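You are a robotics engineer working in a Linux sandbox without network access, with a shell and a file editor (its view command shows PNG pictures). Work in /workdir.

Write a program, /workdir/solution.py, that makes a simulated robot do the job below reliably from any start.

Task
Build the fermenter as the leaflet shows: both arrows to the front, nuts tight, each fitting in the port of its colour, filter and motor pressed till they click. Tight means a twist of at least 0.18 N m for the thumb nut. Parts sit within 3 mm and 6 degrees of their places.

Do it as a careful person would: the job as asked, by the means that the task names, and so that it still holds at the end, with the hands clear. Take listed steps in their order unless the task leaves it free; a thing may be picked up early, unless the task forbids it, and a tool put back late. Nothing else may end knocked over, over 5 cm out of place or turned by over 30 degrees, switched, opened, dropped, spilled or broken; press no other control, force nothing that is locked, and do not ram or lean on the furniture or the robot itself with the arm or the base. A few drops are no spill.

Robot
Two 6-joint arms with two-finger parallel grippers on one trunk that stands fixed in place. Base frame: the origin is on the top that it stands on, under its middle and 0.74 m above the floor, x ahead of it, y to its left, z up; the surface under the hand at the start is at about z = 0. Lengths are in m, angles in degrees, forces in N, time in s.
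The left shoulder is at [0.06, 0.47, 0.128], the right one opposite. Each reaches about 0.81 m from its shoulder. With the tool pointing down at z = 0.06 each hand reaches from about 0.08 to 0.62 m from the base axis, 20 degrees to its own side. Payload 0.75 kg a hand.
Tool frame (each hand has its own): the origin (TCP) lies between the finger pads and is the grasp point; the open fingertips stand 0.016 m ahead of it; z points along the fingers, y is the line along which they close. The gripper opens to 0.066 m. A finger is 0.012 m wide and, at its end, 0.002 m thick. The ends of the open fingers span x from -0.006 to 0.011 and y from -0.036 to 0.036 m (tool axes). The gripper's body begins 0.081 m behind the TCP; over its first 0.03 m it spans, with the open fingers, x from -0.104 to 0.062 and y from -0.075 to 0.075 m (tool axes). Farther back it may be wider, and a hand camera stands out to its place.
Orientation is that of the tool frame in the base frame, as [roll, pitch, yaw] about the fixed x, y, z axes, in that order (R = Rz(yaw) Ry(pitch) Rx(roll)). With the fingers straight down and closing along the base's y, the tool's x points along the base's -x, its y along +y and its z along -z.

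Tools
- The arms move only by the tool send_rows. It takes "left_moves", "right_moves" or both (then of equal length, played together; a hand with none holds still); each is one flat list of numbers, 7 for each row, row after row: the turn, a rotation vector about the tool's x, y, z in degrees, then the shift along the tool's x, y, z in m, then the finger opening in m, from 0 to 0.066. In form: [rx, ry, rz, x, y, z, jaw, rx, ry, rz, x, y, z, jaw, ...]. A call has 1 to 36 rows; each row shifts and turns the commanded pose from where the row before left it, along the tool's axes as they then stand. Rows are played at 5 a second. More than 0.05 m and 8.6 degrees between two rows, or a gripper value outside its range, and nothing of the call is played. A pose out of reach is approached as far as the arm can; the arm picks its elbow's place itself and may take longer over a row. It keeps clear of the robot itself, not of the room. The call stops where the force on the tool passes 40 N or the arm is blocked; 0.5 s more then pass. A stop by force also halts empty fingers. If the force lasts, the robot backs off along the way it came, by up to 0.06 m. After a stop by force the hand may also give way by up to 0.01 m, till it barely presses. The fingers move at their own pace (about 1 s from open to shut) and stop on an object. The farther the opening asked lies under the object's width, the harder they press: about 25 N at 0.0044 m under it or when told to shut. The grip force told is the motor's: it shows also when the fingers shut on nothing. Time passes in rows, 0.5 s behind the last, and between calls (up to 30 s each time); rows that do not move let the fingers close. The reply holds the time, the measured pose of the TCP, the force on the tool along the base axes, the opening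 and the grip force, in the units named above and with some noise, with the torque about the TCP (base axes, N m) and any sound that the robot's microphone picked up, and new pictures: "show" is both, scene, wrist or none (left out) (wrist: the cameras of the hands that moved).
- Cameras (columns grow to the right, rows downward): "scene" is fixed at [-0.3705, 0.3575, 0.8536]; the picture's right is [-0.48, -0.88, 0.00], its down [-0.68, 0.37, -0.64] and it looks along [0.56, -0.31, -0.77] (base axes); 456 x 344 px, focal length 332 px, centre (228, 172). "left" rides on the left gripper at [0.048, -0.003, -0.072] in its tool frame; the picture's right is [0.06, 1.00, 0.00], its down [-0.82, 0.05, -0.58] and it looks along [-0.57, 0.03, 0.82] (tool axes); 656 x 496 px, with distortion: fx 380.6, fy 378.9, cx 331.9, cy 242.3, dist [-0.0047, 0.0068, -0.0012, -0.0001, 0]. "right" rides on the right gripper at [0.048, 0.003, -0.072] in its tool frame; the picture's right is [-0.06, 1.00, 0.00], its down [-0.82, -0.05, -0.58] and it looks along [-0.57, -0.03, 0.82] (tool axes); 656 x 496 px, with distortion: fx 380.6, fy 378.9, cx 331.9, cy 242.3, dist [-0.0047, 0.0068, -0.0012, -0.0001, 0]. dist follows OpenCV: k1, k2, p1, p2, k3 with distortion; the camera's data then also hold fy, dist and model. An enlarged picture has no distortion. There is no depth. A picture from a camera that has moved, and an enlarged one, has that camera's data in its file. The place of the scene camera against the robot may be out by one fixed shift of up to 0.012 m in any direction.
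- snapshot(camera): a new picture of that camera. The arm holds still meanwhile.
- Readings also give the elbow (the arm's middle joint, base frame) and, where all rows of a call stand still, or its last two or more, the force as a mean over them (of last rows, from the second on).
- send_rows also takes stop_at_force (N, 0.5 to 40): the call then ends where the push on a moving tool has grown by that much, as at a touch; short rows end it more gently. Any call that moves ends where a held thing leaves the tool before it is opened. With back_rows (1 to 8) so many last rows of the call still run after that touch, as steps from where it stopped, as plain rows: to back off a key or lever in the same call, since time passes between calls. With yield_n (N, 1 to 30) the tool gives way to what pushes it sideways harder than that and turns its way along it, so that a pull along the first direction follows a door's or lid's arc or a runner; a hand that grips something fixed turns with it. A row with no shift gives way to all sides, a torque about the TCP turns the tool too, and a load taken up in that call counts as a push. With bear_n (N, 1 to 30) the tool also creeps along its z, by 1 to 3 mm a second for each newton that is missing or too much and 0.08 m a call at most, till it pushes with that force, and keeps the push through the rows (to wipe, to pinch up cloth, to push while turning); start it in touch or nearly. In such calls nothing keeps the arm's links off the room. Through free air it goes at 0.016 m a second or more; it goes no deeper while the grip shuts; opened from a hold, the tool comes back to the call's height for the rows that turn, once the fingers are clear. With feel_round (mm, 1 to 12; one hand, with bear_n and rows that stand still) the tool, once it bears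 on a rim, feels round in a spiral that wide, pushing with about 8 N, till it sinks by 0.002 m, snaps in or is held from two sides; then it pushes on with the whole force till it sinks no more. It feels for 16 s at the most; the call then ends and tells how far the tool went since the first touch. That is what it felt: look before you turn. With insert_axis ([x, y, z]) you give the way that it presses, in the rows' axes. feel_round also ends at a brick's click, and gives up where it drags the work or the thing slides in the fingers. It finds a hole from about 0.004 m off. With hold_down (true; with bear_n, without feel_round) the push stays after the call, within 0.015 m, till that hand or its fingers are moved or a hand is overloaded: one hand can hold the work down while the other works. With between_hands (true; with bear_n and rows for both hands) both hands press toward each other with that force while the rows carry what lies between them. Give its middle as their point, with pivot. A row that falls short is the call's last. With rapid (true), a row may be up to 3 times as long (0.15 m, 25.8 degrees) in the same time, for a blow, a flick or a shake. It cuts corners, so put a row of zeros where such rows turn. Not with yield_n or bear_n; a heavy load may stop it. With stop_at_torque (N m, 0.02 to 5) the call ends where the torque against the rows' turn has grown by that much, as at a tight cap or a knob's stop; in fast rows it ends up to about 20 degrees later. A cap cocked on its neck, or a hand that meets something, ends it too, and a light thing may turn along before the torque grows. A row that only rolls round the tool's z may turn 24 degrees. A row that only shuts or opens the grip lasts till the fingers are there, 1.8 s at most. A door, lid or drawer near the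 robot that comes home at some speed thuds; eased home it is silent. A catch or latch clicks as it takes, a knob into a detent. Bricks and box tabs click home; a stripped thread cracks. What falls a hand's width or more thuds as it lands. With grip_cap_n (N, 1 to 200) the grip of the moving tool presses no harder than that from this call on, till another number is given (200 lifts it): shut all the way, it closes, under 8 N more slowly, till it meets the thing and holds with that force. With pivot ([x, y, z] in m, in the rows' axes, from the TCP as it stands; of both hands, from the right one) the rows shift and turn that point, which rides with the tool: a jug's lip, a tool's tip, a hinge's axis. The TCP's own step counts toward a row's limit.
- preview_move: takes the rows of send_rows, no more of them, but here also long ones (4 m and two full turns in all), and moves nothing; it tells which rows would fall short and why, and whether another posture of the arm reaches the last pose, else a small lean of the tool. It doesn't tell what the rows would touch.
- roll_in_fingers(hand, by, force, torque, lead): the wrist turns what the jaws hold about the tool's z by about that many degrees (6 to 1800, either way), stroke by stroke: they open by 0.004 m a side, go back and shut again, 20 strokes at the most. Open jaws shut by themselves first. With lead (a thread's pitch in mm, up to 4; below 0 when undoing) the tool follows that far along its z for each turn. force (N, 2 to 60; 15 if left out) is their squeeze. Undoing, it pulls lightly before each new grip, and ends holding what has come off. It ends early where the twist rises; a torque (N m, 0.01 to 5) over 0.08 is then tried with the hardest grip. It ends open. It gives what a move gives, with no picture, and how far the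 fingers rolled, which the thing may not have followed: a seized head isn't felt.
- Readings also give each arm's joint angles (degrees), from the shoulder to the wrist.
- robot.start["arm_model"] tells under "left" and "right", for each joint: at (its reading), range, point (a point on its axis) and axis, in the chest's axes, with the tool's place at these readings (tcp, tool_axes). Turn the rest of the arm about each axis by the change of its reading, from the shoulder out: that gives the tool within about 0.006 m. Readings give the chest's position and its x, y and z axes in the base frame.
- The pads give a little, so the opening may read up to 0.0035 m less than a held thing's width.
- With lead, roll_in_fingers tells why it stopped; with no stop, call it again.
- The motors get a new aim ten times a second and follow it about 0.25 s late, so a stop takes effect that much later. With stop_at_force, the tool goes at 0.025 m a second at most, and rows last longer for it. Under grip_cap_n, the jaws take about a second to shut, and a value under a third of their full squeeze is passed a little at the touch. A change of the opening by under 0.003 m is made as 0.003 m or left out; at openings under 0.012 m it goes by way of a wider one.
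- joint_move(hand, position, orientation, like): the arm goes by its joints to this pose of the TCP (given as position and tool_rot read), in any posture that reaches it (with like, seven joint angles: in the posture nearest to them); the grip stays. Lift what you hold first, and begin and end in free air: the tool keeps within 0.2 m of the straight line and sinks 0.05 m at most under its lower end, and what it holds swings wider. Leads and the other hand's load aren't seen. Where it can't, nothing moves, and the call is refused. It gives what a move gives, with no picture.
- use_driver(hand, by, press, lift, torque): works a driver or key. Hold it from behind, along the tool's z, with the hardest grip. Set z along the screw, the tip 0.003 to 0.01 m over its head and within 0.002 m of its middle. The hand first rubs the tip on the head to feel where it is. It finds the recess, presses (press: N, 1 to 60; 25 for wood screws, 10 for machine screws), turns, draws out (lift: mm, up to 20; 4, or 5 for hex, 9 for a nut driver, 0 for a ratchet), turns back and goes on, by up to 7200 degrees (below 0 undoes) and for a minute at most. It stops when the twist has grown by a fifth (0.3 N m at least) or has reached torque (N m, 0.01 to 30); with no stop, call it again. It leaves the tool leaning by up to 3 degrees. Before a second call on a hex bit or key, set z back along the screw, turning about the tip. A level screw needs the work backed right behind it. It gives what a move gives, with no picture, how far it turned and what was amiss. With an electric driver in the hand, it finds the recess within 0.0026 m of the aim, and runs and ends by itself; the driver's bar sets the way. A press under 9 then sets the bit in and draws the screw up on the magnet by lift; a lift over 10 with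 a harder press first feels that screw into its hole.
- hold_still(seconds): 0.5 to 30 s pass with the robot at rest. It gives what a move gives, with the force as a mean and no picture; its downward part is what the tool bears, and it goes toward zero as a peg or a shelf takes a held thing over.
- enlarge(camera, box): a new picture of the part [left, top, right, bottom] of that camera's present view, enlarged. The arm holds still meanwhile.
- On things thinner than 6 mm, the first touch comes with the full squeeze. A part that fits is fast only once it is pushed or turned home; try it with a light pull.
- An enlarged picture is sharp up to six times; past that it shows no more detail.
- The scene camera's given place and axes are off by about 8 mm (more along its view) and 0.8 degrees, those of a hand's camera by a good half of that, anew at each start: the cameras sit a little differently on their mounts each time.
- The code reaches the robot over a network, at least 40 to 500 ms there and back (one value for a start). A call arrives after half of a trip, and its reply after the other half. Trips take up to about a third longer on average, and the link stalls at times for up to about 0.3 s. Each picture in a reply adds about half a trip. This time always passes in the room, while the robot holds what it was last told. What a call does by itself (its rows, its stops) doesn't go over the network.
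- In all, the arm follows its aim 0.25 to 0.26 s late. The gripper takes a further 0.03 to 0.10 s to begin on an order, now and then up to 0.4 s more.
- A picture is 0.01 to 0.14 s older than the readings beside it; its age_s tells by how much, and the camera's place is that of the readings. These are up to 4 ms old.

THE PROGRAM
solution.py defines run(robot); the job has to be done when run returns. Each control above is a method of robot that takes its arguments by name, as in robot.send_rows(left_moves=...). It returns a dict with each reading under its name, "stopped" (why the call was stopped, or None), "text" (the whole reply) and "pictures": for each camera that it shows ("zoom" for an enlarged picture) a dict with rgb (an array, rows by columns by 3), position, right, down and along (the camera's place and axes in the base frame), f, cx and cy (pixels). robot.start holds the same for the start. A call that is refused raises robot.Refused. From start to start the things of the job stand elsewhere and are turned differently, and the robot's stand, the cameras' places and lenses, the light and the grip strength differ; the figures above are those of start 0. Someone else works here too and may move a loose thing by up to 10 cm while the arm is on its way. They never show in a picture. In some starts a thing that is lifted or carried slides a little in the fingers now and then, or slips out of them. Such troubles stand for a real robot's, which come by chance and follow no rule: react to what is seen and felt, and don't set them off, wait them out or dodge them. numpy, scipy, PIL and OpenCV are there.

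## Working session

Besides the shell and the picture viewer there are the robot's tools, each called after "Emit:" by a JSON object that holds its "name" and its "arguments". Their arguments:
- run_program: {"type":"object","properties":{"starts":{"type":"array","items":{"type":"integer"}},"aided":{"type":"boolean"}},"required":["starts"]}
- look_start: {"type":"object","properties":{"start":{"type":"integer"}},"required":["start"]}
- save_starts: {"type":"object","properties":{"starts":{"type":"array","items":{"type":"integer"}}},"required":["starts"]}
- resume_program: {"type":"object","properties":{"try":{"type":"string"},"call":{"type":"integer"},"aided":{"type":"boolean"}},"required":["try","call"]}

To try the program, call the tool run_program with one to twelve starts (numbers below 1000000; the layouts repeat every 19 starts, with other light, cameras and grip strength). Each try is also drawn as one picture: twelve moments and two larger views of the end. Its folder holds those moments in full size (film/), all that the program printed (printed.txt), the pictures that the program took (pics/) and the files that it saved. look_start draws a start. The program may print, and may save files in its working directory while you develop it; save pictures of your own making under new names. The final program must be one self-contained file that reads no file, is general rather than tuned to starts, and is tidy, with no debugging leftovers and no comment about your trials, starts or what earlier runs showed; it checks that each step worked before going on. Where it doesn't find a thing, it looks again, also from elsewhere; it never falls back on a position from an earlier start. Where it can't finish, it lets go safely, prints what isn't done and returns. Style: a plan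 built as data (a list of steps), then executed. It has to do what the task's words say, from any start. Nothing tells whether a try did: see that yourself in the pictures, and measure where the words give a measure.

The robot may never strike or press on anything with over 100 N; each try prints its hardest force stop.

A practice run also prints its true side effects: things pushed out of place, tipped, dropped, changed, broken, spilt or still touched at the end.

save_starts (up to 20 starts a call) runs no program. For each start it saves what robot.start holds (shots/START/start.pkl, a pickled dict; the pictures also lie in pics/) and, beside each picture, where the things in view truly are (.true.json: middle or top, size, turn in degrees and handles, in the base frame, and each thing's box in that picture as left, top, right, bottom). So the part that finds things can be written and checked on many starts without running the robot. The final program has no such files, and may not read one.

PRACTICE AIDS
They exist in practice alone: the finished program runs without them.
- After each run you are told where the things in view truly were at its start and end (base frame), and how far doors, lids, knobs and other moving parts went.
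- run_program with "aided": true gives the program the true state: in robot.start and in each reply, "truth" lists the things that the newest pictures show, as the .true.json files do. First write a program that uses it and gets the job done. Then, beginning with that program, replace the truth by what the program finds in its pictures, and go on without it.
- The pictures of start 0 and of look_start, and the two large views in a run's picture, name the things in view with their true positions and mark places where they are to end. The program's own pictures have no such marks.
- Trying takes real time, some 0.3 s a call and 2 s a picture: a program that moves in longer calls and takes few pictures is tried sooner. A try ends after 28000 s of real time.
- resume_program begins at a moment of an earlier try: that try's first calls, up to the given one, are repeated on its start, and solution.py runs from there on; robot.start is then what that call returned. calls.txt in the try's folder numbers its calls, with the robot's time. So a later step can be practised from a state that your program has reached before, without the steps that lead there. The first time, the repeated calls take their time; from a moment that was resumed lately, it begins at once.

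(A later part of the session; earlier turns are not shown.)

```bash
cd /workdir && cat src/10_head.py src/20_fit.py src/30_parts.py
```

```text
"""Builds the fermenter of the leaflet with two soft arms.

The arms' readings are only roughly true, so every grasp and every insertion
is steered by the hand cameras: edge models of the parts are fitted to the
pictures, which tells both where the hand is and how a part sits in it.
Lengths are in metres; angles are in degrees unless a name says otherwise.
"""
from contextlib import suppress
from functools import cache
from typing import NamedTuple

import cv2
import numpy as np
from numpy.linalg import inv, norm
from scipy.ndimage import map_coordinates, minimum_filter1d
from scipy.sparse.csgraph import shortest_path
from scipy.spatial.transform import Rotation

# ------------------------------------------------------------------ geometry

X, Y, Z = np.eye(3)


def unit(v):
    return v / np.maximum(norm(v, axis=-1, keepdims=True), 1e-12)


def rot(radians):
    return cv2.Rodrigues(np.array(radians, float))[0]


def rotvec(R):
    return Rotation.from_matrix(R[:3, :3]).as_rotvec()


def rx(angle):
    return rot(X * np.radians(angle))


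def ry(angle):
    return rot(Y * np.radians(angle))


def rz(angle):
    return rot(Z * np.radians(angle))


def pose(R=np.eye(3), p=(0, 0, 0)):
    T = np.eye(4)
    T[:3, :3], T[:3, 3] = R[:3, :3], p
    return T


def shift(x=0.0, y=0.0, z=0.0):
    return pose(p=(x, y, z))


def apply(T, points):
    return np.asarray(points, float) @ T[:3, :3].T + T[:3, 3]


def twist(T):
    """A pose as six numbers: its rotation vector (radians) and its shift."""
    return np.r_[rotvec(T), T[:3, 3]]


def untwist(v):
    return pose(rot(v[:3]), v[3:])


def wrap(angle):
    return (angle + 180) % 360 - 180


def heading(v):
    return np.degrees(np.arctan2(v[1], v[0]))


def angle_between(a, b):
    return np.degrees(np.arctan2(norm(np.cross(a, b)), np.dot(a, b)))


def swing(a, b):
    """The least rotation that turns direction a into direction b."""
    return rot(unit(np.cross(a, b)) * np.radians(angle_between(a, b)))


def adjoint(T):
    """Carries a small twist from the frame T into the frame that T is given in."""
    A = np.zeros((6, 6))
    A[:3, :3] = A[3:, 3:] = T[:3, :3]
    A[3:, :3] = np.cross(T[:3, 3], T[:3, :3].T).T
    return A


def spread(turn, move):
    """Covariance of a twist from its spreads in degrees and metres."""
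    return np.diag(np.r_[np.radians(turn) * np.ones(3), move * np.ones(3)] ** 2)


def carry(T, covariance):
    """A twist's covariance, carried from the frame T into the frame that T is given in."""
    return adjoint(T) @ covariance @ adjoint(T).T


# --------------------------------------------------------------- edge models

# The step in Lab colour that is met on going into a face of each kind.
KEYS = {
    "any": (0, 0, 0), "dark": (-1, 0, 0), "bright": (1, 0, 0),
    "red": (0, 0.85, 0.53), "green": (0, -0.87, 0.5), "blue": (0, 0.25, -0.97),
    "yellow": (0, 0, 1), "brass": (0, 0.22, 0.97), "teal": (0, -0.93, -0.36),
}


class Solid:
    """Upright drums (x, y, low, high, radius), blocks (two corners) and flat rings (z, inner, outer)."""

    def __init__(self, drums=(), blocks=(), rings=()):
        self.drums, self.blocks, self.rings = list(drums), list(blocks), list(rings)

    def hides(self, points, eye, margin):
        """Which points lie behind or in the solid, grown by margin."""
        ray = eye - points
        ray[np.abs(ray) < 1e-9] = 1e-9
        hidden = np.zeros(len(points), bool)
        for *at, low, high, radius in self.drums:
            ends = (np.array([[low - margin], [high + margin]]) - points[:, 2]) / ray[:, 2]
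            first, last = np.maximum(ends.min(0), 0), np.minimum(ends.max(0), 1)
            off = points[:, :2] - at
            nearest = np.clip(-np.sum(off * ray[:, :2], 1) / np.sum(ray[:, :2] ** 2, 1), first, last)
            hidden |= (first < last) & (norm(off + nearest[:, None] * ray[:, :2], axis=1) < radius + margin)
        for low, high in self.blocks:
            ends = (np.array([np.subtract(low, margin), np.add(high, margin)])[:, None] - points) / ray
            hidden |= np.maximum(ends.min(0).max(1), 0) < np.minimum(ends.max(0).min(1), 1)
        for z, inner, outer in self.rings:
            t = (z - points[:, 2]) / ray[:, 2]
            r = norm(points[:, :2] + t[:, None] * ray[:, :2], axis=1)
            hidden |= (t > 1e-3) & (t < 1) & (r > inner - margin) & (r < outer + margin)
        return hidden

    def distance(self, points):
        gaps = [np.stack([np.hypot(points[..., 0] - x, points[..., 1] - y) - radius,
                          np.abs(points[..., 2] - (low + high) / 2) - (high - low) / 2], -1)
                for x, y, low, high, radius in self.drums]
        gaps += [np.maximum(low - points, points - high) for low, high in self.blocks]
        return np.min([norm(np.maximum(gap, 0), axis=-1) + np.minimum(gap.max(-1), 0) for gap in gaps], axis=0)

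    def balls(self):
        """Balls (x, y, z, radius) that fill the drums."""
        balls = []
        for x, y, low, high, radius in self.drums:
            size = min(radius, (high - low) / 2)
            for z in np.linspace(low + size, high - size, 1 + int(np.ceil((high - low - 2 * size) / 0.012))):
                for a in np.linspace(0, 2 * np.pi, 1 + int(np.ceil(12 * (1 - size / radius))), endpoint=False):
                    balls.append((x + (radius - size) * np.cos(a), y + (radius - size) * np.sin(a), z, size))
        return np.array(balls)


class Shape:
    """The edges of a part, and the solid that hides some of them, in the part's frame."""

    def __init__(self):
        self.edges = np.zeros((0, 15))  # point, tangent, way into the keyed face, key, side from which it shows
        self.walls, self.solid = [], Solid()

    def add(self, points, tangents, inward, key, side=(0, 0, 0)):
        self.edges = np.vstack([self.edges, np.hstack(np.broadcast_arrays(points, tangents, inward, KEYS[key], side))])

    def circle(self, at, z, radius, key="any", n=32, half=0, arc=(0, 360), inward=None):
        """A level circle; half is 1 for only its near side, -1 for only its far side."""
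        a = np.radians(arc[0] + (arc[1] - arc[0]) * (np.arange(n) + 0.5) / n)
        out = np.c_[np.cos(a), np.sin(a), 0 * a]
        self.add(np.r_[at, z] + radius * out, np.cross(Z, out), -out if inward is None else inward, key, half * out)

    def line(self, a, b, key="any", n=10, up=Z):
        """A straight edge; seen from above, its keyed face lies on its left."""
        a, b = np.array(a, float), np.array(b, float)
        along = unit(b - a)
        self.add(a + np.outer((np.arange(n) + 0.5) / n, b - a), along, np.cross(up, along), key)

    def cylinder(self, at, low, high, radius, key="any", n=10):
        """An upright solid cylinder, with n samples on either outline of its wall."""
        self.walls.append((np.array(at, float), low, high, radius, key, n))
        self.solid.drums.append((*at, low, high, radius))

    def outline(self, eye):
        """The edge samples that a camera at eye can see."""
        rows = [self.edges]
        for at, low, high, radius, key, n in self.walls:
            to_eye = eye[:2] - at
            opening = np.arccos(min(1.0, radius / max(norm(to_eye), 1e-9)))
            for side in (-1, 1):
                a = np.arctan2(to_eye[1], to_eye[0]) + side * opening
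                out = np.array([np.cos(a), np.sin(a), 0])
                row = np.tile(np.r_[np.r_[at, 0] + radius * out, Z, -out, KEYS[key], 0, 0, 0], (n, 1))
                row[:, 2] = low + (high - low) * (np.arange(n) + 0.5) / max(n, 1)
                rows.append(row)
        edges = np.vstack(rows)
        facing = np.sum((eye - edges[:, :3]) * edges[:, 12:], axis=1) >= 0
        return edges[facing & ~self.solid.hides(edges[:, :3], eye, -0.0003)]


class View:
    """One picture, free of distortion, ready for edge searches."""

    def __init__(self, picture):
        f = picture["f"]
        self.K = np.array([[f, 0, picture["cx"] - 0.5], [0, picture.get("fy", f), picture["cy"] - 0.5], [0, 0, 1]])
        self.rgb = np.ascontiguousarray(picture["rgb"], np.uint8)
        if picture.get("dist") is not None:
            self.rgb = cv2.undistort(self.rgb, self.K, np.array(picture["dist"], float))
        self.size = np.array(self.rgb.shape[1::-1])
        self.lab = cv2.cvtColor(cv2.GaussianBlur(self.rgb.astype(np.float32) / 255, (0, 0), 0.8), cv2.COLOR_RGB2Lab)
        self.fine = [cv2.Sobel(self.lab, -1, 1 - k, k, scale=1 / 8) for k in (0, 1)]
        self.coarse = [cv2.GaussianBlur(slope, (0, 0), 1.5) for slope in self.fine]
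        axes = np.array([picture["right"], picture["down"], picture["along"]], float).T
        self.told = pose(Rotation.from_matrix(axes).as_matrix(), picture["position"])
        self.place = self.told
        self.blind = np.zeros(self.rgb.shape[:2], bool)
        self.screens = []  # solids that may stand in front, each with the camera's pose in its frame

    def project(self, points):
        points = np.asarray(points, float)
        return points[..., :2] / np.maximum(points[..., 2:], 1e-3) * np.diag(self.K)[:2] + self.K[:2, 2]

    def ray(self, pixel):
        pixel = np.asarray(pixel, float)
        flat = (pixel - self.K[:2, 2]) / np.diag(self.K)[:2]
        return unit(np.concatenate([flat, np.ones(flat.shape[:-1] + (1,))], axis=-1))

    def pixel(self, points):
        """Where points of the base frame show."""
        return self.project(apply(inv(self.place), points))

    def ground(self, pixel, z):
        """The point of the base frame at height z that a pixel shows."""
        ray = self.ray(pixel) @ self.place[:3, :3].T
        return self.place[:3, 3] + ray * (z - self.place[2, 3]) / np.minimum(ray[..., 2:], -1e-3)

    def shows(self, pixels):
        inside = np.all((pixels > 3) & (pixels < self.size - 4), axis=-1)
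        at = np.clip(np.rint(pixels), 0, self.size - 1).astype(int)
        return inside & ~self.blind[at[..., 1], at[..., 0]]

    def unhidden(self, points):
        """Which points of the camera's frame show in the picture, with nothing in front."""
        seen = (points[:, 2] > 0.02) & self.shows(self.project(points))
        for screen, into in self.screens:
            seen &= ~screen.hides(apply(into, points), into[:3, 3], 0.0015)
        return seen

    def sees(self, point):
        return self.unhidden(apply(inv(self.place), [point]))[0]

    def samples(self, shape, T):
        """Visible edge samples of a shape at pose T: point, pixel, inward normal, key."""
        edges = shape.outline(inv(T)[:3, 3])
        edges = edges[self.unhidden(apply(T, edges[:, :3]))]
        points = apply(T, edges[:, :3])
        pixels = self.project(points)
        along = self.project(points + 1e-4 * edges[:, 3:6] @ T[:3, :3].T) - pixels
        inward = self.project(points + 1e-4 * edges[:, 6:9] @ T[:3, :3].T) - pixels
        normals = unit(along[:, ::-1] * (1, -1))
        normals[np.sum(normals * inward, 1) < 0] *= -1
        return edges[:, :3], pixels, normals, edges[:, 9:12]

    def steps(self, slopes, pixels, normals, keys, stretch):
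        """How sharply the colour steps as keyed along a stretch of edge, for several pixels of each sample."""
        along, across = (normals[:, ::-1] * (1, -1))[:, None], 0
        for offset in stretch:
            at = (pixels + offset * along).astype(np.float32)
            for slope, share in zip(slopes, normals.T.astype(np.float32) / len(stretch)):
                across += cv2.remap(slope, at, None, cv2.INTER_LINEAR) * share[:, None, None]
        keyed = np.einsum("nmc,nc->nm", across, keys.astype(np.float32))
        return np.where(keys.any(1)[:, None], np.maximum(keyed, 0), np.abs(across[..., 0])) * self.shows(pixels)


class Fit:
    """A shape's pose in a camera's frame, with how well the picture bears it out."""

    def __init__(self, T, weight=np.zeros((6, 6)), hits=0, count=0):
        self.T, self.weight, self.hits, self.count = T, weight, hits, count
        self.share = hits / max(count, 1)
        self.merit = hits * self.share ** 2

    def good(self, share=0.5, hits=25):
        return self.share >= share and self.hits >= hits

    def refuted(self):
        """Whether enough of the shape is in view to tell that it isn't there."""
        return self.count >= 20 and self.share < 0.3 or self.count >= 60 and self.share < 0.4


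def sensitivity(view, T, points, normals):
    """Pixels that each sample moves along its normal for a twist of the shape."""
    seen = apply(T, points)
    pull = normals * np.diag(view.K)[:2] / seen[:, 2:]
    pull = np.c_[pull, -np.sum(pull * seen[:, :2], 1) / seen[:, 2]] @ T[:3, :3]
    return np.c_[np.cross(points, pull), pull]


def nearest_edges(view, pixels, normals, keys, width):
    """For each sample, the offset of the likeliest edge along its normal, and its strength."""
    offsets = np.arange(-2.5 * width - 1, 2.5 * width + 1.01, 0.5)
    line = pixels[:, None] + offsets[:, None] * normals[:, None]
    step = view.steps(view.fine, line, normals, keys, (-3, -1.5, 0, 1.5, 3))
    before, here, after = step[:, :-2], step[:, 1:-1], step[:, 2:]
    strength = here ** 2 / (here ** 2 + 2.0 ** 2) * ((here > before) & (here >= after) & (here > 0.6))
    best = np.arange(len(pixels)), np.argmax(strength * np.exp(-0.5 * (offsets[1:-1] / width) ** 2), axis=1)
    bend = np.minimum(before[best] - 2 * here[best] + after[best], -1e-6)
    return offsets[1:-1][best[1]] + np.clip(0.25 * (before[best] - after[best]) / bend, -0.25, 0.25), strength[best]


def refine(view, shape, guess, doubt, T, widths=(6, 4, 3, 2, 2, 1.4, 1, 1, 0.8)):
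    """Pulls a shape from T onto the picture's edges; doubt is the guess's covariance in the camera's frame."""
    prior = inv(carry(inv(guess), doubt))
    for width in widths:
        points, pixels, normals, keys = view.samples(shape, T)
        if len(points) < 8:
            return Fit(guess)
        offset, strength = nearest_edges(view, pixels, normals, keys, width)
        J, away, step = sensitivity(view, T, points, normals), twist(inv(guess) @ T), np.zeros(6)
        for _ in range(4):
            trust = np.sqrt(strength) / (1 + ((offset - J @ step) / width) ** 2) ** 2 / (1.5 * width) ** 2
            weight = (J.T * trust) @ J
            step = np.linalg.solve(weight + prior, (J.T * trust) @ offset - prior @ away)
        T = T @ untwist(step)
    hits = np.sum((np.abs(offset - J @ step) < 0.9) & (strength > 0.2))
    return Fit(T, weight, int(hits), len(points))


def match(view, shape, guesses, doubt, reach, tries=4):
    """Slides a shape over the picture, up to reach pixels from each guess, and refines its best places."""
    line = 2.5 * np.arange(-round(reach / 2.5), round(reach / 2.5) + 1)
    moves, places = np.stack(np.meshgrid(line, line), -1).reshape(-1, 2), []
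    for guess in guesses:
        _, pixels, normals, keys = view.samples(shape, guess)
        if len(pixels) < 8:
            continue
        some, middle = slice(None, None, 1 + len(pixels) // 200), pixels.mean(0)
        step = view.steps(view.coarse, pixels[some, None] + moves, normals[some], keys[some], (-2, 2))
        score = (np.mean(step / (step + 1.2), 0) - 0.2) * len(pixels) ** 0.3
        for _ in range(tries):
            move = moves[np.argmax(score)]
            places.append((score.max(), guess, middle, move))
            score[norm(moves - move, axis=1) < 7] = -9
    fits = [refine(view, shape, guess, doubt, pose(guess, swing(view.ray(at), view.ray(at + move)) @ guess[:3, 3]))
            for score, guess, at, move in sorted(places, key=lambda place: -place[0])[:tries] if score > -9]
    return max(fits, key=lambda fit: fit.merit, default=Fit(guesses[0]))


# ----------------------------------------------------------------- the parts
# Each part has its axis along z. The stand's and the plate's arrows point along
# -y. A fitting has its origin where its collar rests on the plate or holder.

AXIS = (0.0, 0.0)
STAND_BASE, VESSEL_FLOOR, RIM, STUD_TOP, STUD_OUT = 0.030, 0.036, 0.138, 0.159, 0.078
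PLATE_TOP, BOSS_TOP, PORT_OUT = 0.008, 0.034, 0.034
SHAFT_TOP, NUT_TOP, MOTOR_TOP, CAP_TOP, FILTER_TOP, HOLDER_TOP = 0.146, 0.0172, 0.077, 0.030, 0.0227, 0.104
PORTS = {colour: rz(angle)[:2, 0] * PORT_OUT
         for colour, angle in dict(yellow=18, dark=90, green=162, red=234, blue=306).items()}
SLOTS = {name: np.array([0.055 * i, 0.028 * j]) for name, (i, j) in dict(
    red=(1, 1), blue=(0, 1), green=(-1, -1), yellow=(0, -1), filter=(1, -1), condenser=(-1, 1)).items()}
NUTS = ("first nut", "second nut")
COLOURS = dict(green="green", yellow="yellow", blue="blue", red="red", condenser="dark", filter="bright",
               motor="teal", **dict.fromkeys(NUTS, "brass"))
RODS = dict(yellow=(0.080, 0.003), blue=(0.085, 0.006), red=(0.085, 0.006), green=(0.090, 0.003),
            condenser=(0.020, 0.006))  # length and radius


def add_arrow(shape, tip, z):
    corners = [(0, -tip, z), (0.009, 0.012 - tip, z), (-0.009, 0.012 - tip, z)]
    for k in range(3):
        shape.line(corners[k - 1], corners[k], "dark", 6)


def add_flange(shape, top, lug_end, lug_side):
    """The round flange with two lugs that the stand and the plate share."""
    for side in (0, 180):
        shape.circle(AXIS, top, 0.06, n=44, arc=(side + 13, side + 167))
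        lug = np.array([[0.061, -lug_side, top], [lug_end, -lug_side, top],
                        [lug_end, lug_side, top], [0.061, lug_side, top]]) @ rz(side).T
        for a, b in zip(lug, lug[1:]):
            shape.line(a, b, n=8)
        shape.solid.blocks.append((lug.min(0) - 0.008 * Z, lug.max(0)))


def stand_shape():
    shape = Shape()
    corners = np.array([[-0.095, -0.08, 0], [0.095, -0.08, 0], [0.095, 0.08, 0], [-0.095, 0.08, 0]])
    for a, b in zip(corners, np.roll(corners, -1, 0)):
        points, along = a + np.outer(np.linspace(0.06, 0.94, 24), b - a), unit(b - a)
        inward = np.cross(Z, along)
        shape.add(points + 0.0008 * inward + STAND_BASE * Z, along, inward, "bright", inward)
    add_arrow(shape, 0.074, STAND_BASE)
    add_flange(shape, RIM, 0.086, 0.008)
    shape.cylinder(AXIS, STAND_BASE, RIM - 0.016, 0.052, n=0)
    shape.circle(AXIS, RIM, 0.051, n=48, half=-1)
    shape.circle(AXIS, RIM - 0.003, 0.048, n=64)
    shape.solid.rings += [(RIM, 0.051, 0.06), (RIM - 0.003, 0.048, 0.06), (RIM - 0.008, 0.048, 0.06)]
    for x in (-STUD_OUT, STUD_OUT):
        shape.cylinder((x, 0), STAND_BASE, RIM - 0.008, 0.006, n=14)
        shape.circle((x, 0), STAND_BASE, 0.006, n=10, half=1)
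        shape.cylinder((x, 0), RIM, STUD_TOP - 0.002, 0.003, n=5)
    return shape


def plate_shape():
    shape = Shape()
    for colour, bore in dict(yellow=0.0034, dark=0.0073, green=0.0032, red=0.0061, blue=0.0061).items():
        shape.circle(PORTS[colour], PLATE_TOP, 0.0133, colour, 40)
        shape.circle(PORTS[colour], PLATE_TOP, bore, n=14)
    add_flange(shape, PLATE_TOP, 0.090, 0.012)
    add_arrow(shape, 0.057, PLATE_TOP)
    shape.cylinder(AXIS, 0, PLATE_TOP, 0.06, n=0)
    shape.cylinder(AXIS, PLATE_TOP, BOSS_TOP - 0.001, 0.013, n=6)
    shape.circle(AXIS, PLATE_TOP, 0.013, n=20, half=1)
    for x in (-STUD_OUT, STUD_OUT):
        shape.circle((x, 0), PLATE_TOP, 0.0036, n=10)
    return shape


def shaft_shape():
    shape = Shape()
    shape.circle(AXIS, 0.004, 0.047, n=72)
    shape.circle(AXIS, 0.004, 0.040, n=60)
    shape.cylinder(AXIS, 0.075, SHAFT_TOP - 0.005, 0.005, n=18)
    shape.circle(AXIS, SHAFT_TOP, 0.0025, n=10, half=-1)
    shape.cylinder(AXIS, 0.02, 0.065, 0.019, n=0)
    return shape


def nut_shape():
    shape = Shape()
    shape.cylinder(AXIS, 0.0058, NUT_TOP, 0.0136, "brass", 4)
    shape.circle(AXIS, NUT_TOP, 0.0133, "brass", 64, half=-1)
    shape.circle(AXIS, NUT_TOP, 0.0133, n=48, half=1)
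    shape.circle(AXIS, 0.0058, 0.0136, "brass", 64, half=1)
    for z in (0, NUT_TOP):
        shape.circle(AXIS, z, 0.0033, n=20)
    shape.solid = Solid(rings=[(NUT_TOP, 0.0027, 0.05)])
    return shape


def motor_shape():
    shape = Shape()
    shape.cylinder(AXIS, 0.024, MOTOR_TOP - 0.004, 0.018, "teal", 28)
    shape.cylinder(AXIS, 0, 0.024, 0.018, n=10)
    shape.circle(AXIS, 0.024, 0.018, "teal", 64, half=1, inward=Z)
    shape.circle(AXIS, 0, 0.018, n=48)
    shape.circle(AXIS, MOTOR_TOP, 0.016, n=32)
    return shape


def leaflet_shape():
    shape, sheet = Shape(), pose(rx(61), (0, -0.1, 0.007))
    outline = [(-0.21, 0.28), (-0.21, 0), (0.21, 0), (0.21, 0.28)]
    picture = [(0.06, 0.012), (0.14, 0.012), (0.14, 0.081), (0.06, 0.081), (0.06, 0.012)]
    for corners, key in ((outline, "bright"), (picture, "dark"), ([(0, 0.01), (0, 0.27)], "any"),
                         ([(-0.2, 0.098), (0.2, 0.098)], "any")):
        corners = apply(sheet, np.c_[corners, np.zeros(len(corners))])
        for a, b in zip(corners, corners[1:]):
            shape.line(a, b, key, int(norm(b - a) / 0.006), sheet[:3, 2])
    return shape


def add_head(shape, name, at=AXIS, z=0.0):
    """What shows of a fitting above the plate or the holder."""
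    if name == "condenser":
        shape.cylinder(at, z, z + 0.058, 0.0114, "dark", 20)
        shape.circle(at, z, 0.0114, "dark", 36, half=1)
        shape.circle(at, z + 0.058, 0.0114, "dark", 20, half=-1)
        shape.cylinder(at, z, z + 0.074, 0.005, n=0)
    elif name == "filter":
        shape.cylinder(at, z, z + 0.014, 0.007, n=5)
        shape.circle(at, z, 0.007, n=20, half=1)
        shape.cylinder(at, z + 0.014, z + FILTER_TOP, 0.0125, n=4)
        shape.circle(at, z + 0.014, 0.0125, n=32, half=1)
        shape.circle(at, z + FILTER_TOP, 0.0125, "bright", 44)
        shape.cylinder(at, z, z + 0.035, 0.003, n=0)
    else:
        shape.cylinder(at, z, z + CAP_TOP - 0.001, 0.0099, name, 12)
        shape.circle(at, z + 0.0003, 0.0099, name, 32, half=1)
        shape.circle(at, z + CAP_TOP - 0.001, 0.0099, name, 32, half=-1)
        shape.cylinder(at, z, z + 0.040, 0.0035, n=0)
    return shape


def fitting_shape(name):
    shape = add_head(Shape(), name)
    if name in RODS:
        length, radius = RODS[name]
        shape.cylinder(AXIS, 0.004 - length, 0, radius, n=int(length / 0.003))
        shape.circle(AXIS, -length, radius - 0.002, n=12, half=1)
    return shape


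def holder_shape(stock):
    shape = Shape()
    corners = np.array([[-1, -1, 0], [1, -1, 0], [1, 1, 0], [-1, 1, 0]]) * (0.085, 0.055, 0) + HOLDER_TOP * Z
    for k in range(4):
        shape.line(corners[k - 1], corners[k], n=20)
    for name, at in SLOTS.items():
        if name in stock:
            add_head(shape, name, at, HOLDER_TOP)
        elif name in RODS:
            shape.circle(at, HOLDER_TOP, RODS[name][1] + 0.0006, "dark", 20)
    return shape
```

```bash
cd /workdir && cat src/40_kin.py src/45_room.py src/50_arm.py
```

```text
# ---------------------------------------------------------------- kinematics
# Joints: waist, shoulder, elbow, forearm roll, wrist pitch, wrist roll.

UPPER_ARM, FOREARM, HAND, UPPER_ARM_SET = 0.30594, 0.3, 0.1997, 78.69
JOINT_LOW = np.array([-170, -100, 35, -120, 15, -170])
JOINT_HIGH = np.array([170, 66, 158, 120, 122, 170])


def euler(order, *angles):
    return Rotation.from_euler(order, np.stack(angles, -1), degrees=True).as_matrix()


def links(shoulder, q):
    """Elbow, wrist, the forearm's axes and the tool pose, for one posture or many."""
    q = np.asarray(q, float).T
    forearm = euler("ZY", q[0], q[1] + q[2] - 90)
    elbow = shoulder + UPPER_ARM * euler("ZY", q[0], q[1] - UPPER_ARM_SET)[..., 0]
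    wrist = elbow + FOREARM * forearm[..., 0]
    T = np.zeros(q.shape[1:] + (4, 4))
    T[..., :3, :3] = forearm @ euler("XYX", *q[3:]) @ ry(90)
    T[..., :3, 3], T[..., 3, 3] = wrist + HAND * T[..., :3, 2], 1
    return elbow, wrist, forearm, T


def forward(shoulder, q):
    return links(shoulder, q)[3]


def backward(shoulder, T):
    """The joints for one tool pose or many; out of reach, the elbow comes out straight."""
    wrist = T[..., :3, 3] - HAND * T[..., :3, 2] - shoulder
    span = np.clip(norm(wrist, axis=-1), 0.02, UPPER_ARM + FOREARM - 1e-6)
    waist = np.degrees(np.arctan2(wrist[..., 1], wrist[..., 0]))
    rise = np.degrees(np.arctan2(wrist[..., 2], norm(wrist[..., :2], axis=-1)))
    upper = rise + np.degrees(np.arccos((UPPER_ARM ** 2 + span ** 2 - FOREARM ** 2) / (2 * UPPER_ARM * span)))
    lower = rise - np.degrees(np.arccos((FOREARM ** 2 + span ** 2 - UPPER_ARM ** 2) / (2 * FOREARM * span)))
    hand = np.swapaxes(euler("ZY", waist, -lower), -1, -2) @ T[..., :3, :3] @ ry(-90)
    arm = np.stack([waist, UPPER_ARM_SET - upper, 90 - UPPER_ARM_SET + upper - lower], -1)
    return np.concatenate([arm, Rotation.from_matrix(hand).as_euler("XYX", degrees=True)], -1)


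def joint_twists(shoulder, q):
    """The twist in the base frame for a radian of each joint, as columns."""
    elbow, wrist, forearm, T = links(shoulder, q)
    axes = np.array([Z, forearm[:, 1], forearm[:, 1], forearm[:, 0], (forearm @ rx(q[3]))[:, 1], T[:3, 2]])
    return np.c_[axes, np.cross([shoulder, shoulder, elbow, wrist, wrist, wrist], axes)].T


class ArmModel:
    """Turns an arm's readings into true poses, by errors that Calibration estimates."""

    # Spreads of the errors: six joint offsets, a twist of the base, a twist of the camera.
    SPREAD = np.r_[np.radians([0.7, 0.3, 0.4, 2.2, 2.5, 2.2, 0.3, 0.3, 0.01]), 0.007, 0.004, 0.002,
                   np.radians([0.35, 0.35, 0.35]), 0.004, 0.004, 0.004]

    def __init__(self, shoulder, mount):
        self.shoulder, self.nominal_mount, self.errors = shoulder, mount, np.zeros(18)

    def base(self):
        return shift(*self.shoulder) @ untwist(self.errors[6:12]) @ shift(*-self.shoulder)

    def mount(self):
        return self.nominal_mount @ untwist(self.errors[12:])

    def tool(self, q):
        return self.base() @ forward(self.shoulder, q + np.degrees(self.errors[:6]))

    def joints(self, T):
        return backward(self.shoulder, inv(self.base()) @ T) - np.degrees(self.errors[:6])

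    def camera(self, q):
        """The camera's pose, and its twist in the base frame for a unit of each error."""
        place = self.tool(q) @ self.mount()
        joints = joint_twists(self.shoulder, q + np.degrees(self.errors[:6]))
        return place, np.hstack([joints, adjoint(shift(*self.shoulder)), adjoint(place)])


def tempered(weight, floor):
    """A fit's weight, made no surer than the covariance floor allows."""
    return weight @ inv(3 * np.eye(6) + floor @ weight)


class Calibration:
    """Estimates both arms' errors from all sightings of level things of known height."""

    def __init__(self, models):
        self.models, self.marks, self.sightings, self.finger_fits = models, [], [], []
        self.covariance = np.diag(np.tile(ArmModel.SPREAD, len(models)) ** 2)

    def columns(self, model):
        return slice(18 * self.models.index(model), 18 * self.models.index(model) + 18)

    def doubt(self, model, q):
        """Covariance of a camera's pose, in the base frame."""
        J = model.camera(q)[1]
        return J @ self.covariance[self.columns(model), self.columns(model)] @ J.T

    def add_fingers(self, model, fit):
        self.finger_fits.append((model, fit.T, tempered(fit.weight, spread(0.5, 0.0003))))
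        self.solve()

    def add_sighting(self, model, q, mark, fit):
        """Takes in a fit of a thing; gives the thing's mark, a new one if it has none or has been moved."""
        weight = tempered(fit.weight, spread(0.1, 0.0002))
        if mark is not None:
            miss, J, _ = self.equation(model, q, mark, fit.T, weight)
            if miss @ weight @ inv(np.eye(6) + J @ self.covariance @ J.T @ weight) @ miss > 60:
                mark = None
        if mark is None:
            mark, T = len(self.marks), model.camera(q)[0] @ fit.T
            self.marks.append(pose(rz(heading(T[:, 0])), (*T[:2, 3], 0)))
        self.sightings.append((model, q, mark, fit.T, weight))
        self.solve()
        return mark

    def equation(self, model, q, mark, T, weight):
        """How far a sighting misses its mark, and how that changes with each unknown."""
        first, (place, moves) = 18 * len(self.models), model.camera(q)
        J = np.zeros((6, first + 3 * len(self.marks)))
        J[:, self.columns(model)] = -adjoint(inv(self.marks[mark])) @ moves
        J[2:5, first + 3 * mark:first + 3 * mark + 3] = np.eye(3)
        return twist(inv(place @ T) @ self.marks[mark]), J, weight

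    def equations(self, size):
        for sighting in self.sightings:
            yield self.equation(*sighting)
        for model, T, weight in self.finger_fits:
            J = np.zeros((6, size))
            J[:, self.columns(model)][:, 12:] = -adjoint(model.mount())
            yield twist(inv(model.mount() @ T)), J, weight

    def solve(self):
        first = 18 * len(self.models)
        prior = np.r_[np.tile(ArmModel.SPREAD, len(self.models)), np.ones(3 * len(self.marks))] ** -2
        for tolerance in (1e3, 100, 15, 15):
            normal = np.diag(prior)
            pull = -prior * np.concatenate([m.errors for m in self.models] + [np.zeros(3 * len(self.marks))])
            for miss, J, weight in self.equations(len(prior)):
                weight = weight / (1 + miss @ weight @ miss / tolerance)
                normal += J.T @ weight @ J
                pull -= J.T @ weight @ miss
            step = np.linalg.solve(normal, pull)
            for model in self.models:
                model.errors = model.errors + step[self.columns(model)]
            self.marks = [T @ untwist(np.r_[0, 0, s, 0]) for T, s in zip(self.marks, step[first:].reshape(-1, 3))]
        self.covariance = inv(normal)


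# ------------------------------------------------------- the hand and the room

OPEN = 0.066
PAD = np.array([0, 0, 0.008])  # the middle of the pads' touch, in the tool frame
TILTS, SPINS = np.arange(-110, 111, 10), np.arange(0, 360, 10)
ROUGH_HAND = np.array([(0, 0, -0.02, 0.055), (0, 0, -0.095, 0.08), (-0.085, 0, -0.12, 0.04), (0, 0, -0.16, 0.045)])
# Points of the hand, each with the distance that it must keep from its shoulder's axis.
OFF_SHOULDER = [(0, 0, 0, 0.128), (0, 0, -0.093, 0.138), (0, -0.075, -0.093, 0.122), (0, 0.075, -0.093, 0.122)]
FINGER_EDGE = np.array([[0.0135, 0.0188, -0.015], [0.0086, 0.0019, 0.016], [0.0086, 0, 0.016],
                        [-0.001, 0, 0.016], [-0.024, 0.0065, -0.035]])


def finger_edge(width, side):
    """A finger's outline as the hand's own camera sees it, in the tool frame."""
    return (FINGER_EDGE + width / 2 * Y) * (1, side, 1)


def finger_shape(width):
    shape = Shape()
    for side in (-1, 1):
        edge = finger_edge(width, side)
        for a, b, inward, n in zip(edge, edge[1:], (-side * Y, -X, side * Y, side * Y), (24, 2, 12, 24)):
            shape.add(a + np.outer((np.arange(n) + 0.5) / n, b - a), unit(b - a), inward, "dark")
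    return shape


def finger_mask(view, mount, width):
    """The pixels that the fingers and their carriages cover."""
    mask = np.zeros(view.blind.shape, np.uint8)
    for side in (-1, 1):
        edge = view.project(apply(inv(mount), finger_edge(width, side)))
        carriage = edge[0] + (edge[1] - edge[0]) * 0.05
        root = edge[3] + (edge[4] - edge[3]) * 3
        border = side * 10 * view.size[0]
        outline = [(border, carriage[1]), carriage, *edge[1:], root, (border, root[1])]
        cv2.fillPoly(mask, [np.rint(outline).astype(np.int32)], 1)
    return cv2.dilate(mask, np.ones((9, 9))) > 0


def hand_solid(width):
    """The hand as it blocks the other camera's view, in the tool frame."""
    blocks = [((-0.045, -0.075, -0.2), (0.065, 0.075, -0.075))]
    for low, high, back, front, thick in ((-0.006, 0.0115, 0.005, 0.016, 0.006), (-0.015, 0.017, -0.015, 0.005, 0.019),
                                          (-0.029, 0.026, -0.08, -0.015, 0.028)):
        for y in (width / 2, -width / 2 - thick):
            blocks.append(((low, y, back), (high, y + thick, front)))
    return Solid(blocks=blocks)


def hand_balls(width):
    """Balls (x, y, z, radius) that fill the hand, in the tool frame."""
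    balls = [(0.052, 0, -0.08, 0.015), (-0.095, 0, -0.119, 0.03), (-0.06, 0, -0.13, 0.024),
             (-0.005, 0, -0.135, 0.04), (0, 0, -0.175, 0.04)]
    balls += [(x, y, -0.093, 0.018) for x in (-0.027, 0.010) for y in np.linspace(-0.06, 0.06, 7)]
    for back in (-0.0148, -0.011, -0.006, 0, 0.008, 0.018, 0.03, 0.043, 0.056, 0.069):
        half = np.interp(back, [-0.016, 0.042, 0.075], [0.001, 0.0123, 0.014])
        low = np.interp(back, [-0.016, 0.035, 0.056], [-0.001, -0.024, -0.029])
        high = np.interp(back, [-0.016, 0.048], [0.0086, 0.0255])
        balls += [(x, side * (width / 2 + half), -back, half)
                  for x in np.linspace(low + half, high - half, 3) for side in (-1, 1)]
    return np.array(balls)


def arm_balls(shoulder, postures, carried):
    """Centres and radii of the balls of an arm in many postures, with those its tool carries."""
    elbow, wrist, _, T = links(shoulder, postures)
    along = np.linspace(0.2, 1, 5)[:, None]
    centres = np.concatenate([shoulder + along * (elbow - shoulder)[:, None],
                              elbow[:, None] + along * (wrist - elbow)[:, None],
                              carried[:, :3] @ np.swapaxes(T[:, :3, :3], 1, 2) + T[:, None, :3, 3]], axis=1)
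    return centres, np.r_[np.full(10, 0.045), carried[:, 3]]


def resting_poses(bulk):
    """The poses in which a turned solid can rest on a level top, with its axis leaning toward x."""
    rims = np.array([(z, radius) for *_, low, high, radius in bulk.drums for z in (low, high)])
    masses = [(high - low) * radius ** 2 for *_, low, high, radius in bulk.drums]
    middle, leans = np.average(rims[:, 0], weights=np.repeat(masses, 2)), np.arange(0, 180, 0.25)
    heights = ((rims - (middle, 0)) @ (-np.cos(np.radians(leans)), np.sin(np.radians(leans)))).max(0)
    stable = (heights == minimum_filter1d(heights, 81)) & (leans < 135) & ((leans > 0) | (rims.min() == 0))
    return [pose(ry(lean), height * Z) @ shift(z=-middle) for lean, height in zip(leans[stable], heights[stable])]


class Thing:
    """A part or an obstacle, and where it was last seen."""

    def __init__(self, name, shape, bulk, hold=0.0, radius=0.0, T=None):
        self.name, self.shape, self.bulk, self.T = name, shape, bulk, T
        self.hold, self.radius = hold, radius  # where along its axis it is gripped, and its radius there
        heights = [z for drum in bulk.drums for z in drum[2:4]] + [end[2] for block in bulk.blocks for end in block]
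        self.tip, self.top = min(heights), max(heights)
        self.attitudes = resting_poses(bulk) if name in COLOURS else [pose()]
        self.mark, self.lost, self.clicked = None, T is None, False
        self.not_at = []  # places where a close look did not find it

    def levelled(self, T):
        """A pose with its axis set to the nearest slope at which the thing can rest."""
        slope = min([1] + [rest[2, 2] for rest in self.attitudes], key=lambda slope: abs(slope - T[2, 2]))
        true = unit(T[:3, 2] * (1, 1, 0)) * np.sqrt(1 - slope ** 2) + slope * Z
        return pose(swing(T[:3, 2], true) @ T[:3, :3], T[:3, 3])

    def short(self):
        """The way from a grip back to where the fingers are clear of the part."""
        return shift(z=self.hold - self.top - 0.016)

    def grips(self):
        """Tool poses in the part's frame, for each tilt against its axis and each spin about it."""
        return np.array([[pose(rz(spin) @ ry(180 - tilt), self.hold * Z) @ shift(*-PAD) for spin in SPINS]
                         for tilt in TILTS])


def turned(*drums):
    """A solid of drums (low, high, radius) on one axis."""
    return Solid([(*AXIS, *drum) for drum in drums])


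def fitting(name):
    drums = dict(condenser=[(0, 0.060, 0.0114), (0.060, 0.074, 0.005)],
                 filter=[(0, 0.014, 0.007), (0.014, FILTER_TOP, 0.0125), (FILTER_TOP, 0.035, 0.003)]
                 ).get(name, [(0, CAP_TOP, 0.01), (CAP_TOP, 0.040, 0.003)])
    hold, radius = dict(condenser=(0.044, 0.0114), filter=(0.0155, 0.0125)).get(name, (0.016, 0.01))
    if name in RODS:
        drums.append((-RODS[name][0], 0, RODS[name][1]))
    return Thing(name, fitting_shape(name), turned(*drums), hold, radius)


def fixtures(shoulders):
    """The robot's trunk and feet, and the bounds of the bench, along which other people's things stand."""
    pole = [(0.016 - 0.3 * z, 0, z, z + 0.05, 0.03) for z in np.arange(0.1, 0.6, 0.05)]
    trunk = Solid([(*AXIS, 0, 0.1, 0.052), *pole])
    foot = turned((0, 0.025, 0.105), (0, 0.09, 0.075), (0, 0.16, 0.055))
    bounds = Solid(blocks=[((0.6, -1, 0), (1, 1, 1)), ((0.51, -1, 0), (1, 1, 0.11)), ((-1, -1, 0), (-0.08, 1, 0.03)),
                           ((-1, 0.66, 0), (1, 1, 1)), ((-1, -1, 0), (1, -0.66, 1))])
    return [Thing("trunk", None, trunk, T=pose()), Thing("bounds", None, bounds, T=pose()),
            *(Thing("foot", None, foot, T=shift(*shoulder[:2])) for shoulder in shoulders)]


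def inventory():
    stand, plate = turned((0, RIM, 0.06)), turned((0, PLATE_TOP, 0.06), (PLATE_TOP, BOSS_TOP, 0.013))
    stand.blocks.append(((-0.095, -0.083, 0), (0.095, 0.08, 0.03)))
    for x in (-STUD_OUT, STUD_OUT):
        stand.drums += [(x, 0, 0, RIM, 0.011), (x, 0, RIM, STUD_TOP, 0.003)]
        plate.drums.append((x, 0, 0, PLATE_TOP, 0.015))
    shaft = turned((0, 0.006, 0.047), (0, 0.07, 0.022), (0.07, SHAFT_TOP, 0.005))
    nut = turned((0, 0.006, 0.007), (0.006, NUT_TOP, 0.0135))
    board = [((-0.21, -0.105 + 0.14 * k / 8, 0), (0.21, 0.1, 0.27 * (k + 1) / 8)) for k in range(8)]
    things = [
        Thing("stand", stand_shape(), stand),
        Thing("holder", holder_shape(SLOTS), Solid(blocks=[((-0.085, -0.055, 0), (0.085, 0.055, HOLDER_TOP))])),
        Thing("leaflet", leaflet_shape(), Solid(blocks=board)),
        Thing("shaft", shaft_shape(), shaft, 0.12, 0.005),
        Thing("plate", plate_shape(), plate, 0.021, 0.013),
        Thing("motor", motor_shape(), turned((0, MOTOR_TOP, 0.018), (MOTOR_TOP, 0.083, 0.006)), 0.058, 0.018),
        *(Thing(name, nut_shape(), nut, 0.013, 0.0135) for name in NUTS),
        *map(fitting, SLOTS)]
    return {thing.name: thing for thing in things}


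# ------------------------------------------------------------------- an arm


class Trouble(Exception):
    """A step did not go as it should."""


def eased(count):
    """Shares of a way, for so many rows, that start and end gently."""
    return (1 - np.cos(np.pi * np.arange(1, count + 1) / count)) / 2


def between(A, B, shares):
    """Poses on the straight way from A to B."""
    turn = rotvec(inv(A) @ B)
    return np.array([pose(A[:3, :3] @ rot(s * turn), A[:3, 3] + s * (B - A)[:3, 3]) for s in shares])


def steps_between(poses):
    """The turns (degrees) and shifts that lead from each pose to the next."""
    steps = inv(poses[:-1]) @ poses[1:]
    return np.c_[np.degrees(Rotation.from_matrix(steps[:, :3, :3]).as_rotvec()), steps[:, :3, 3]]


class Arm:
    """Brings one tool to true poses in spite of its joints' sag and friction."""

    SAG = np.array([0, -0.7, -0.5, 0, 0, 0])  # how far a joint's command lies from where it comes to
    STIFFNESS = np.radians([43, 265, 227, 78, 37, 10])  # N m a degree

    def __init__(self, robot, side):
        self.robot, self.side, self.jaw, self.heard = robot, side, OPEN, ""
        self.balks = []  # postures in which the robot would not go on
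        self.part, self.held = None, None  # the part in the fingers, and its pose in the tool frame
        self.shoulder = np.add(robot.start["chest position"], robot.start["arm_model"][side]["point"][1])
        self.read(robot.start)
        self.first_view = View(robot.start["pictures"][side])
        self.model = ArmModel(self.shoulder, inv(forward(self.shoulder, self.q)) @ self.first_view.told)
        self.sag, self.aim = self.SAG, self.q + self.SAG

    def read(self, reply):
        R = Rotation.from_euler("xyz", reply[self.side + "_tool_rot"], degrees=True).as_matrix()
        self.q = backward(self.shoulder, pose(R, reply[self.side + "_position"]))
        self.width = reply[self.side + "_width"]
        self.torque = np.array(reply[self.side + "_torque"])
        self.heard += str(reply.get("heard") or "")
        return reply

    def tool(self):
        return self.model.tool(self.q)

    def friction(self):
        """How far beyond its sag each joint's command must lie before it moves."""
        reach = norm((apply(self.tool(), -0.12 * Z) - self.shoulder)[:2])
        return np.array([0.25 * reach, 1.75 * max(reach - 0.09, 0.05), 0.3, 0.05, 0.06, 0])

    def miss(self, T, point):
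        """The way from a point of the tool frame to where the pose T has it."""
        return apply(T, point) - apply(self.tool(), point)

    def send(self, rows, **options):
        rows = np.c_[rows, np.full(len(rows), self.jaw)]
        reply = self.read(self.robot.send_rows(**{self.side + "_moves": rows.ravel().tolist()}, **options))
        if reply["stopped"]:
            self.aim = self.q
        if self.part and self.width < 0.6 * self.part.radius:
            part, self.part = self.part, None
            part.lost, part.T = True, shift(*self.tool()[:2, 3], -1)
            raise Trouble(f"the {part.name} slipped from the fingers")
        if "out of reach" in reply["text"]:
            self.aim = self.q + self.sag
            self.balks.append(self.q)
            raise Trouble(f"the {self.side} arm cannot reach where it should")
        return reply

    def grip(self, jaw, **options):
        self.jaw = min(jaw, OPEN)
        return self.send(np.zeros((1, 6)), **options)

    def roll(self, angle, **options):
        """Turns the tool about its own axis."""
        count = int(np.ceil(abs(angle) / 23 + 1e-6))
        self.aim = self.aim + (0, 0, 0, 0, 0, angle)
        return self.send(np.outer([1] * count + [0], (0, 0, angle / count, 0, 0, 0)), **options)

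    def play(self, aims):
        """Commands the joints to one aim after the other."""
        rows, self.aim = steps_between(forward(self.shoulder, np.vstack([self.aim, aims]))), aims[-1]
        for part in np.array_split(rows, int(np.ceil(len(rows) / 36))):
            reply = self.send(part)
            if reply["stopped"]:
                break
        return reply

    def follow(self, postures, free=True):
        """Leads the joints through postures; in free air it also learns their present sag."""
        before, lead, aims, anchor, friction = self.q, self.aim - self.q, [], self.q, self.friction()
        for posture in postures:
            moving = np.abs(posture - anchor) > 0.05
            lead = np.where(moving, self.sag + friction * np.sign(posture - anchor), lead)
            anchor = np.where(moving, posture, anchor)
            aims.append(anchor + lead)
        stopped = self.play(aims)["stopped"]
        if stopped:
            self.balks.append(self.q)
            passed = np.argmin(norm(postures - self.q, axis=1))
            self.play(np.linspace(self.q, (postures[passed - 3] if passed > 2 else before) + self.sag, 8))
            raise Trouble(f"the {self.side} arm was {stopped}")
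        if free:
            lag, way, friction = self.aim - self.q, np.sign(lead - self.sag), self.friction()
            dragged = ((self.q - before) * way > 0.06) & (np.abs(self.q - before) < 8)
            self.sag = np.where(dragged, lag - way * friction, np.clip(self.sag, lag - friction, lag + friction))

    def line(self, T, pace=0.012, free=True):
        """Goes straight to a pose, at a mean of pace metres a row."""
        step = twist(inv(self.tool()) @ T)
        count = int(np.ceil(max(norm(step[3:]) / pace, np.degrees(norm(step[:3])) / 4, 1)))
        self.follow(self.model.joints(between(self.tool(), T, [*eased(count), 1])), free)

    def move(self, way, pace=0.004, free=True):
        self.line(shift(*way) @ self.tool(), pace, free)

    def settle(self, T, point, within=0.0006):
        """Corrects until a point of the tool frame is where the pose T has it, unless something is in the way."""
        if np.degrees(norm(rotvec(inv(T) @ self.tool()))) > 0.8:
            self.line(T)
        sags = []
        for _ in range(9):
            miss = self.miss(T, point)
            miss[2] *= abs(miss[2]) > 0.002
            if norm(miss) < within:
                return
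            if sags and np.abs(self.sag - sags[0]).max() > 1.4:
                self.sag = sags[0]
                self.relax()
                break
            self.move(miss)
            sags.append(self.sag)
        if norm(miss) > 0.004:
            raise Trouble(f"the {self.side} arm does not get where it should")

    def relax(self):
        self.play([self.q + self.sag] * 2)

    def press(self, force, point):
        """Bears down with so many newtons at a point of the tool frame that rests on something."""
        wrench = np.r_[np.cross(apply(self.tool(), point), -force * Z), -force * Z]
        torques = joint_twists(self.shoulder, self.q).T @ wrench
        aim = self.q + self.sag + torques / self.STIFFNESS + 0.7 * self.friction() * np.tanh(torques)
        return self.play(self.aim + np.outer([*eased(4), 1], aim - self.aim))
```

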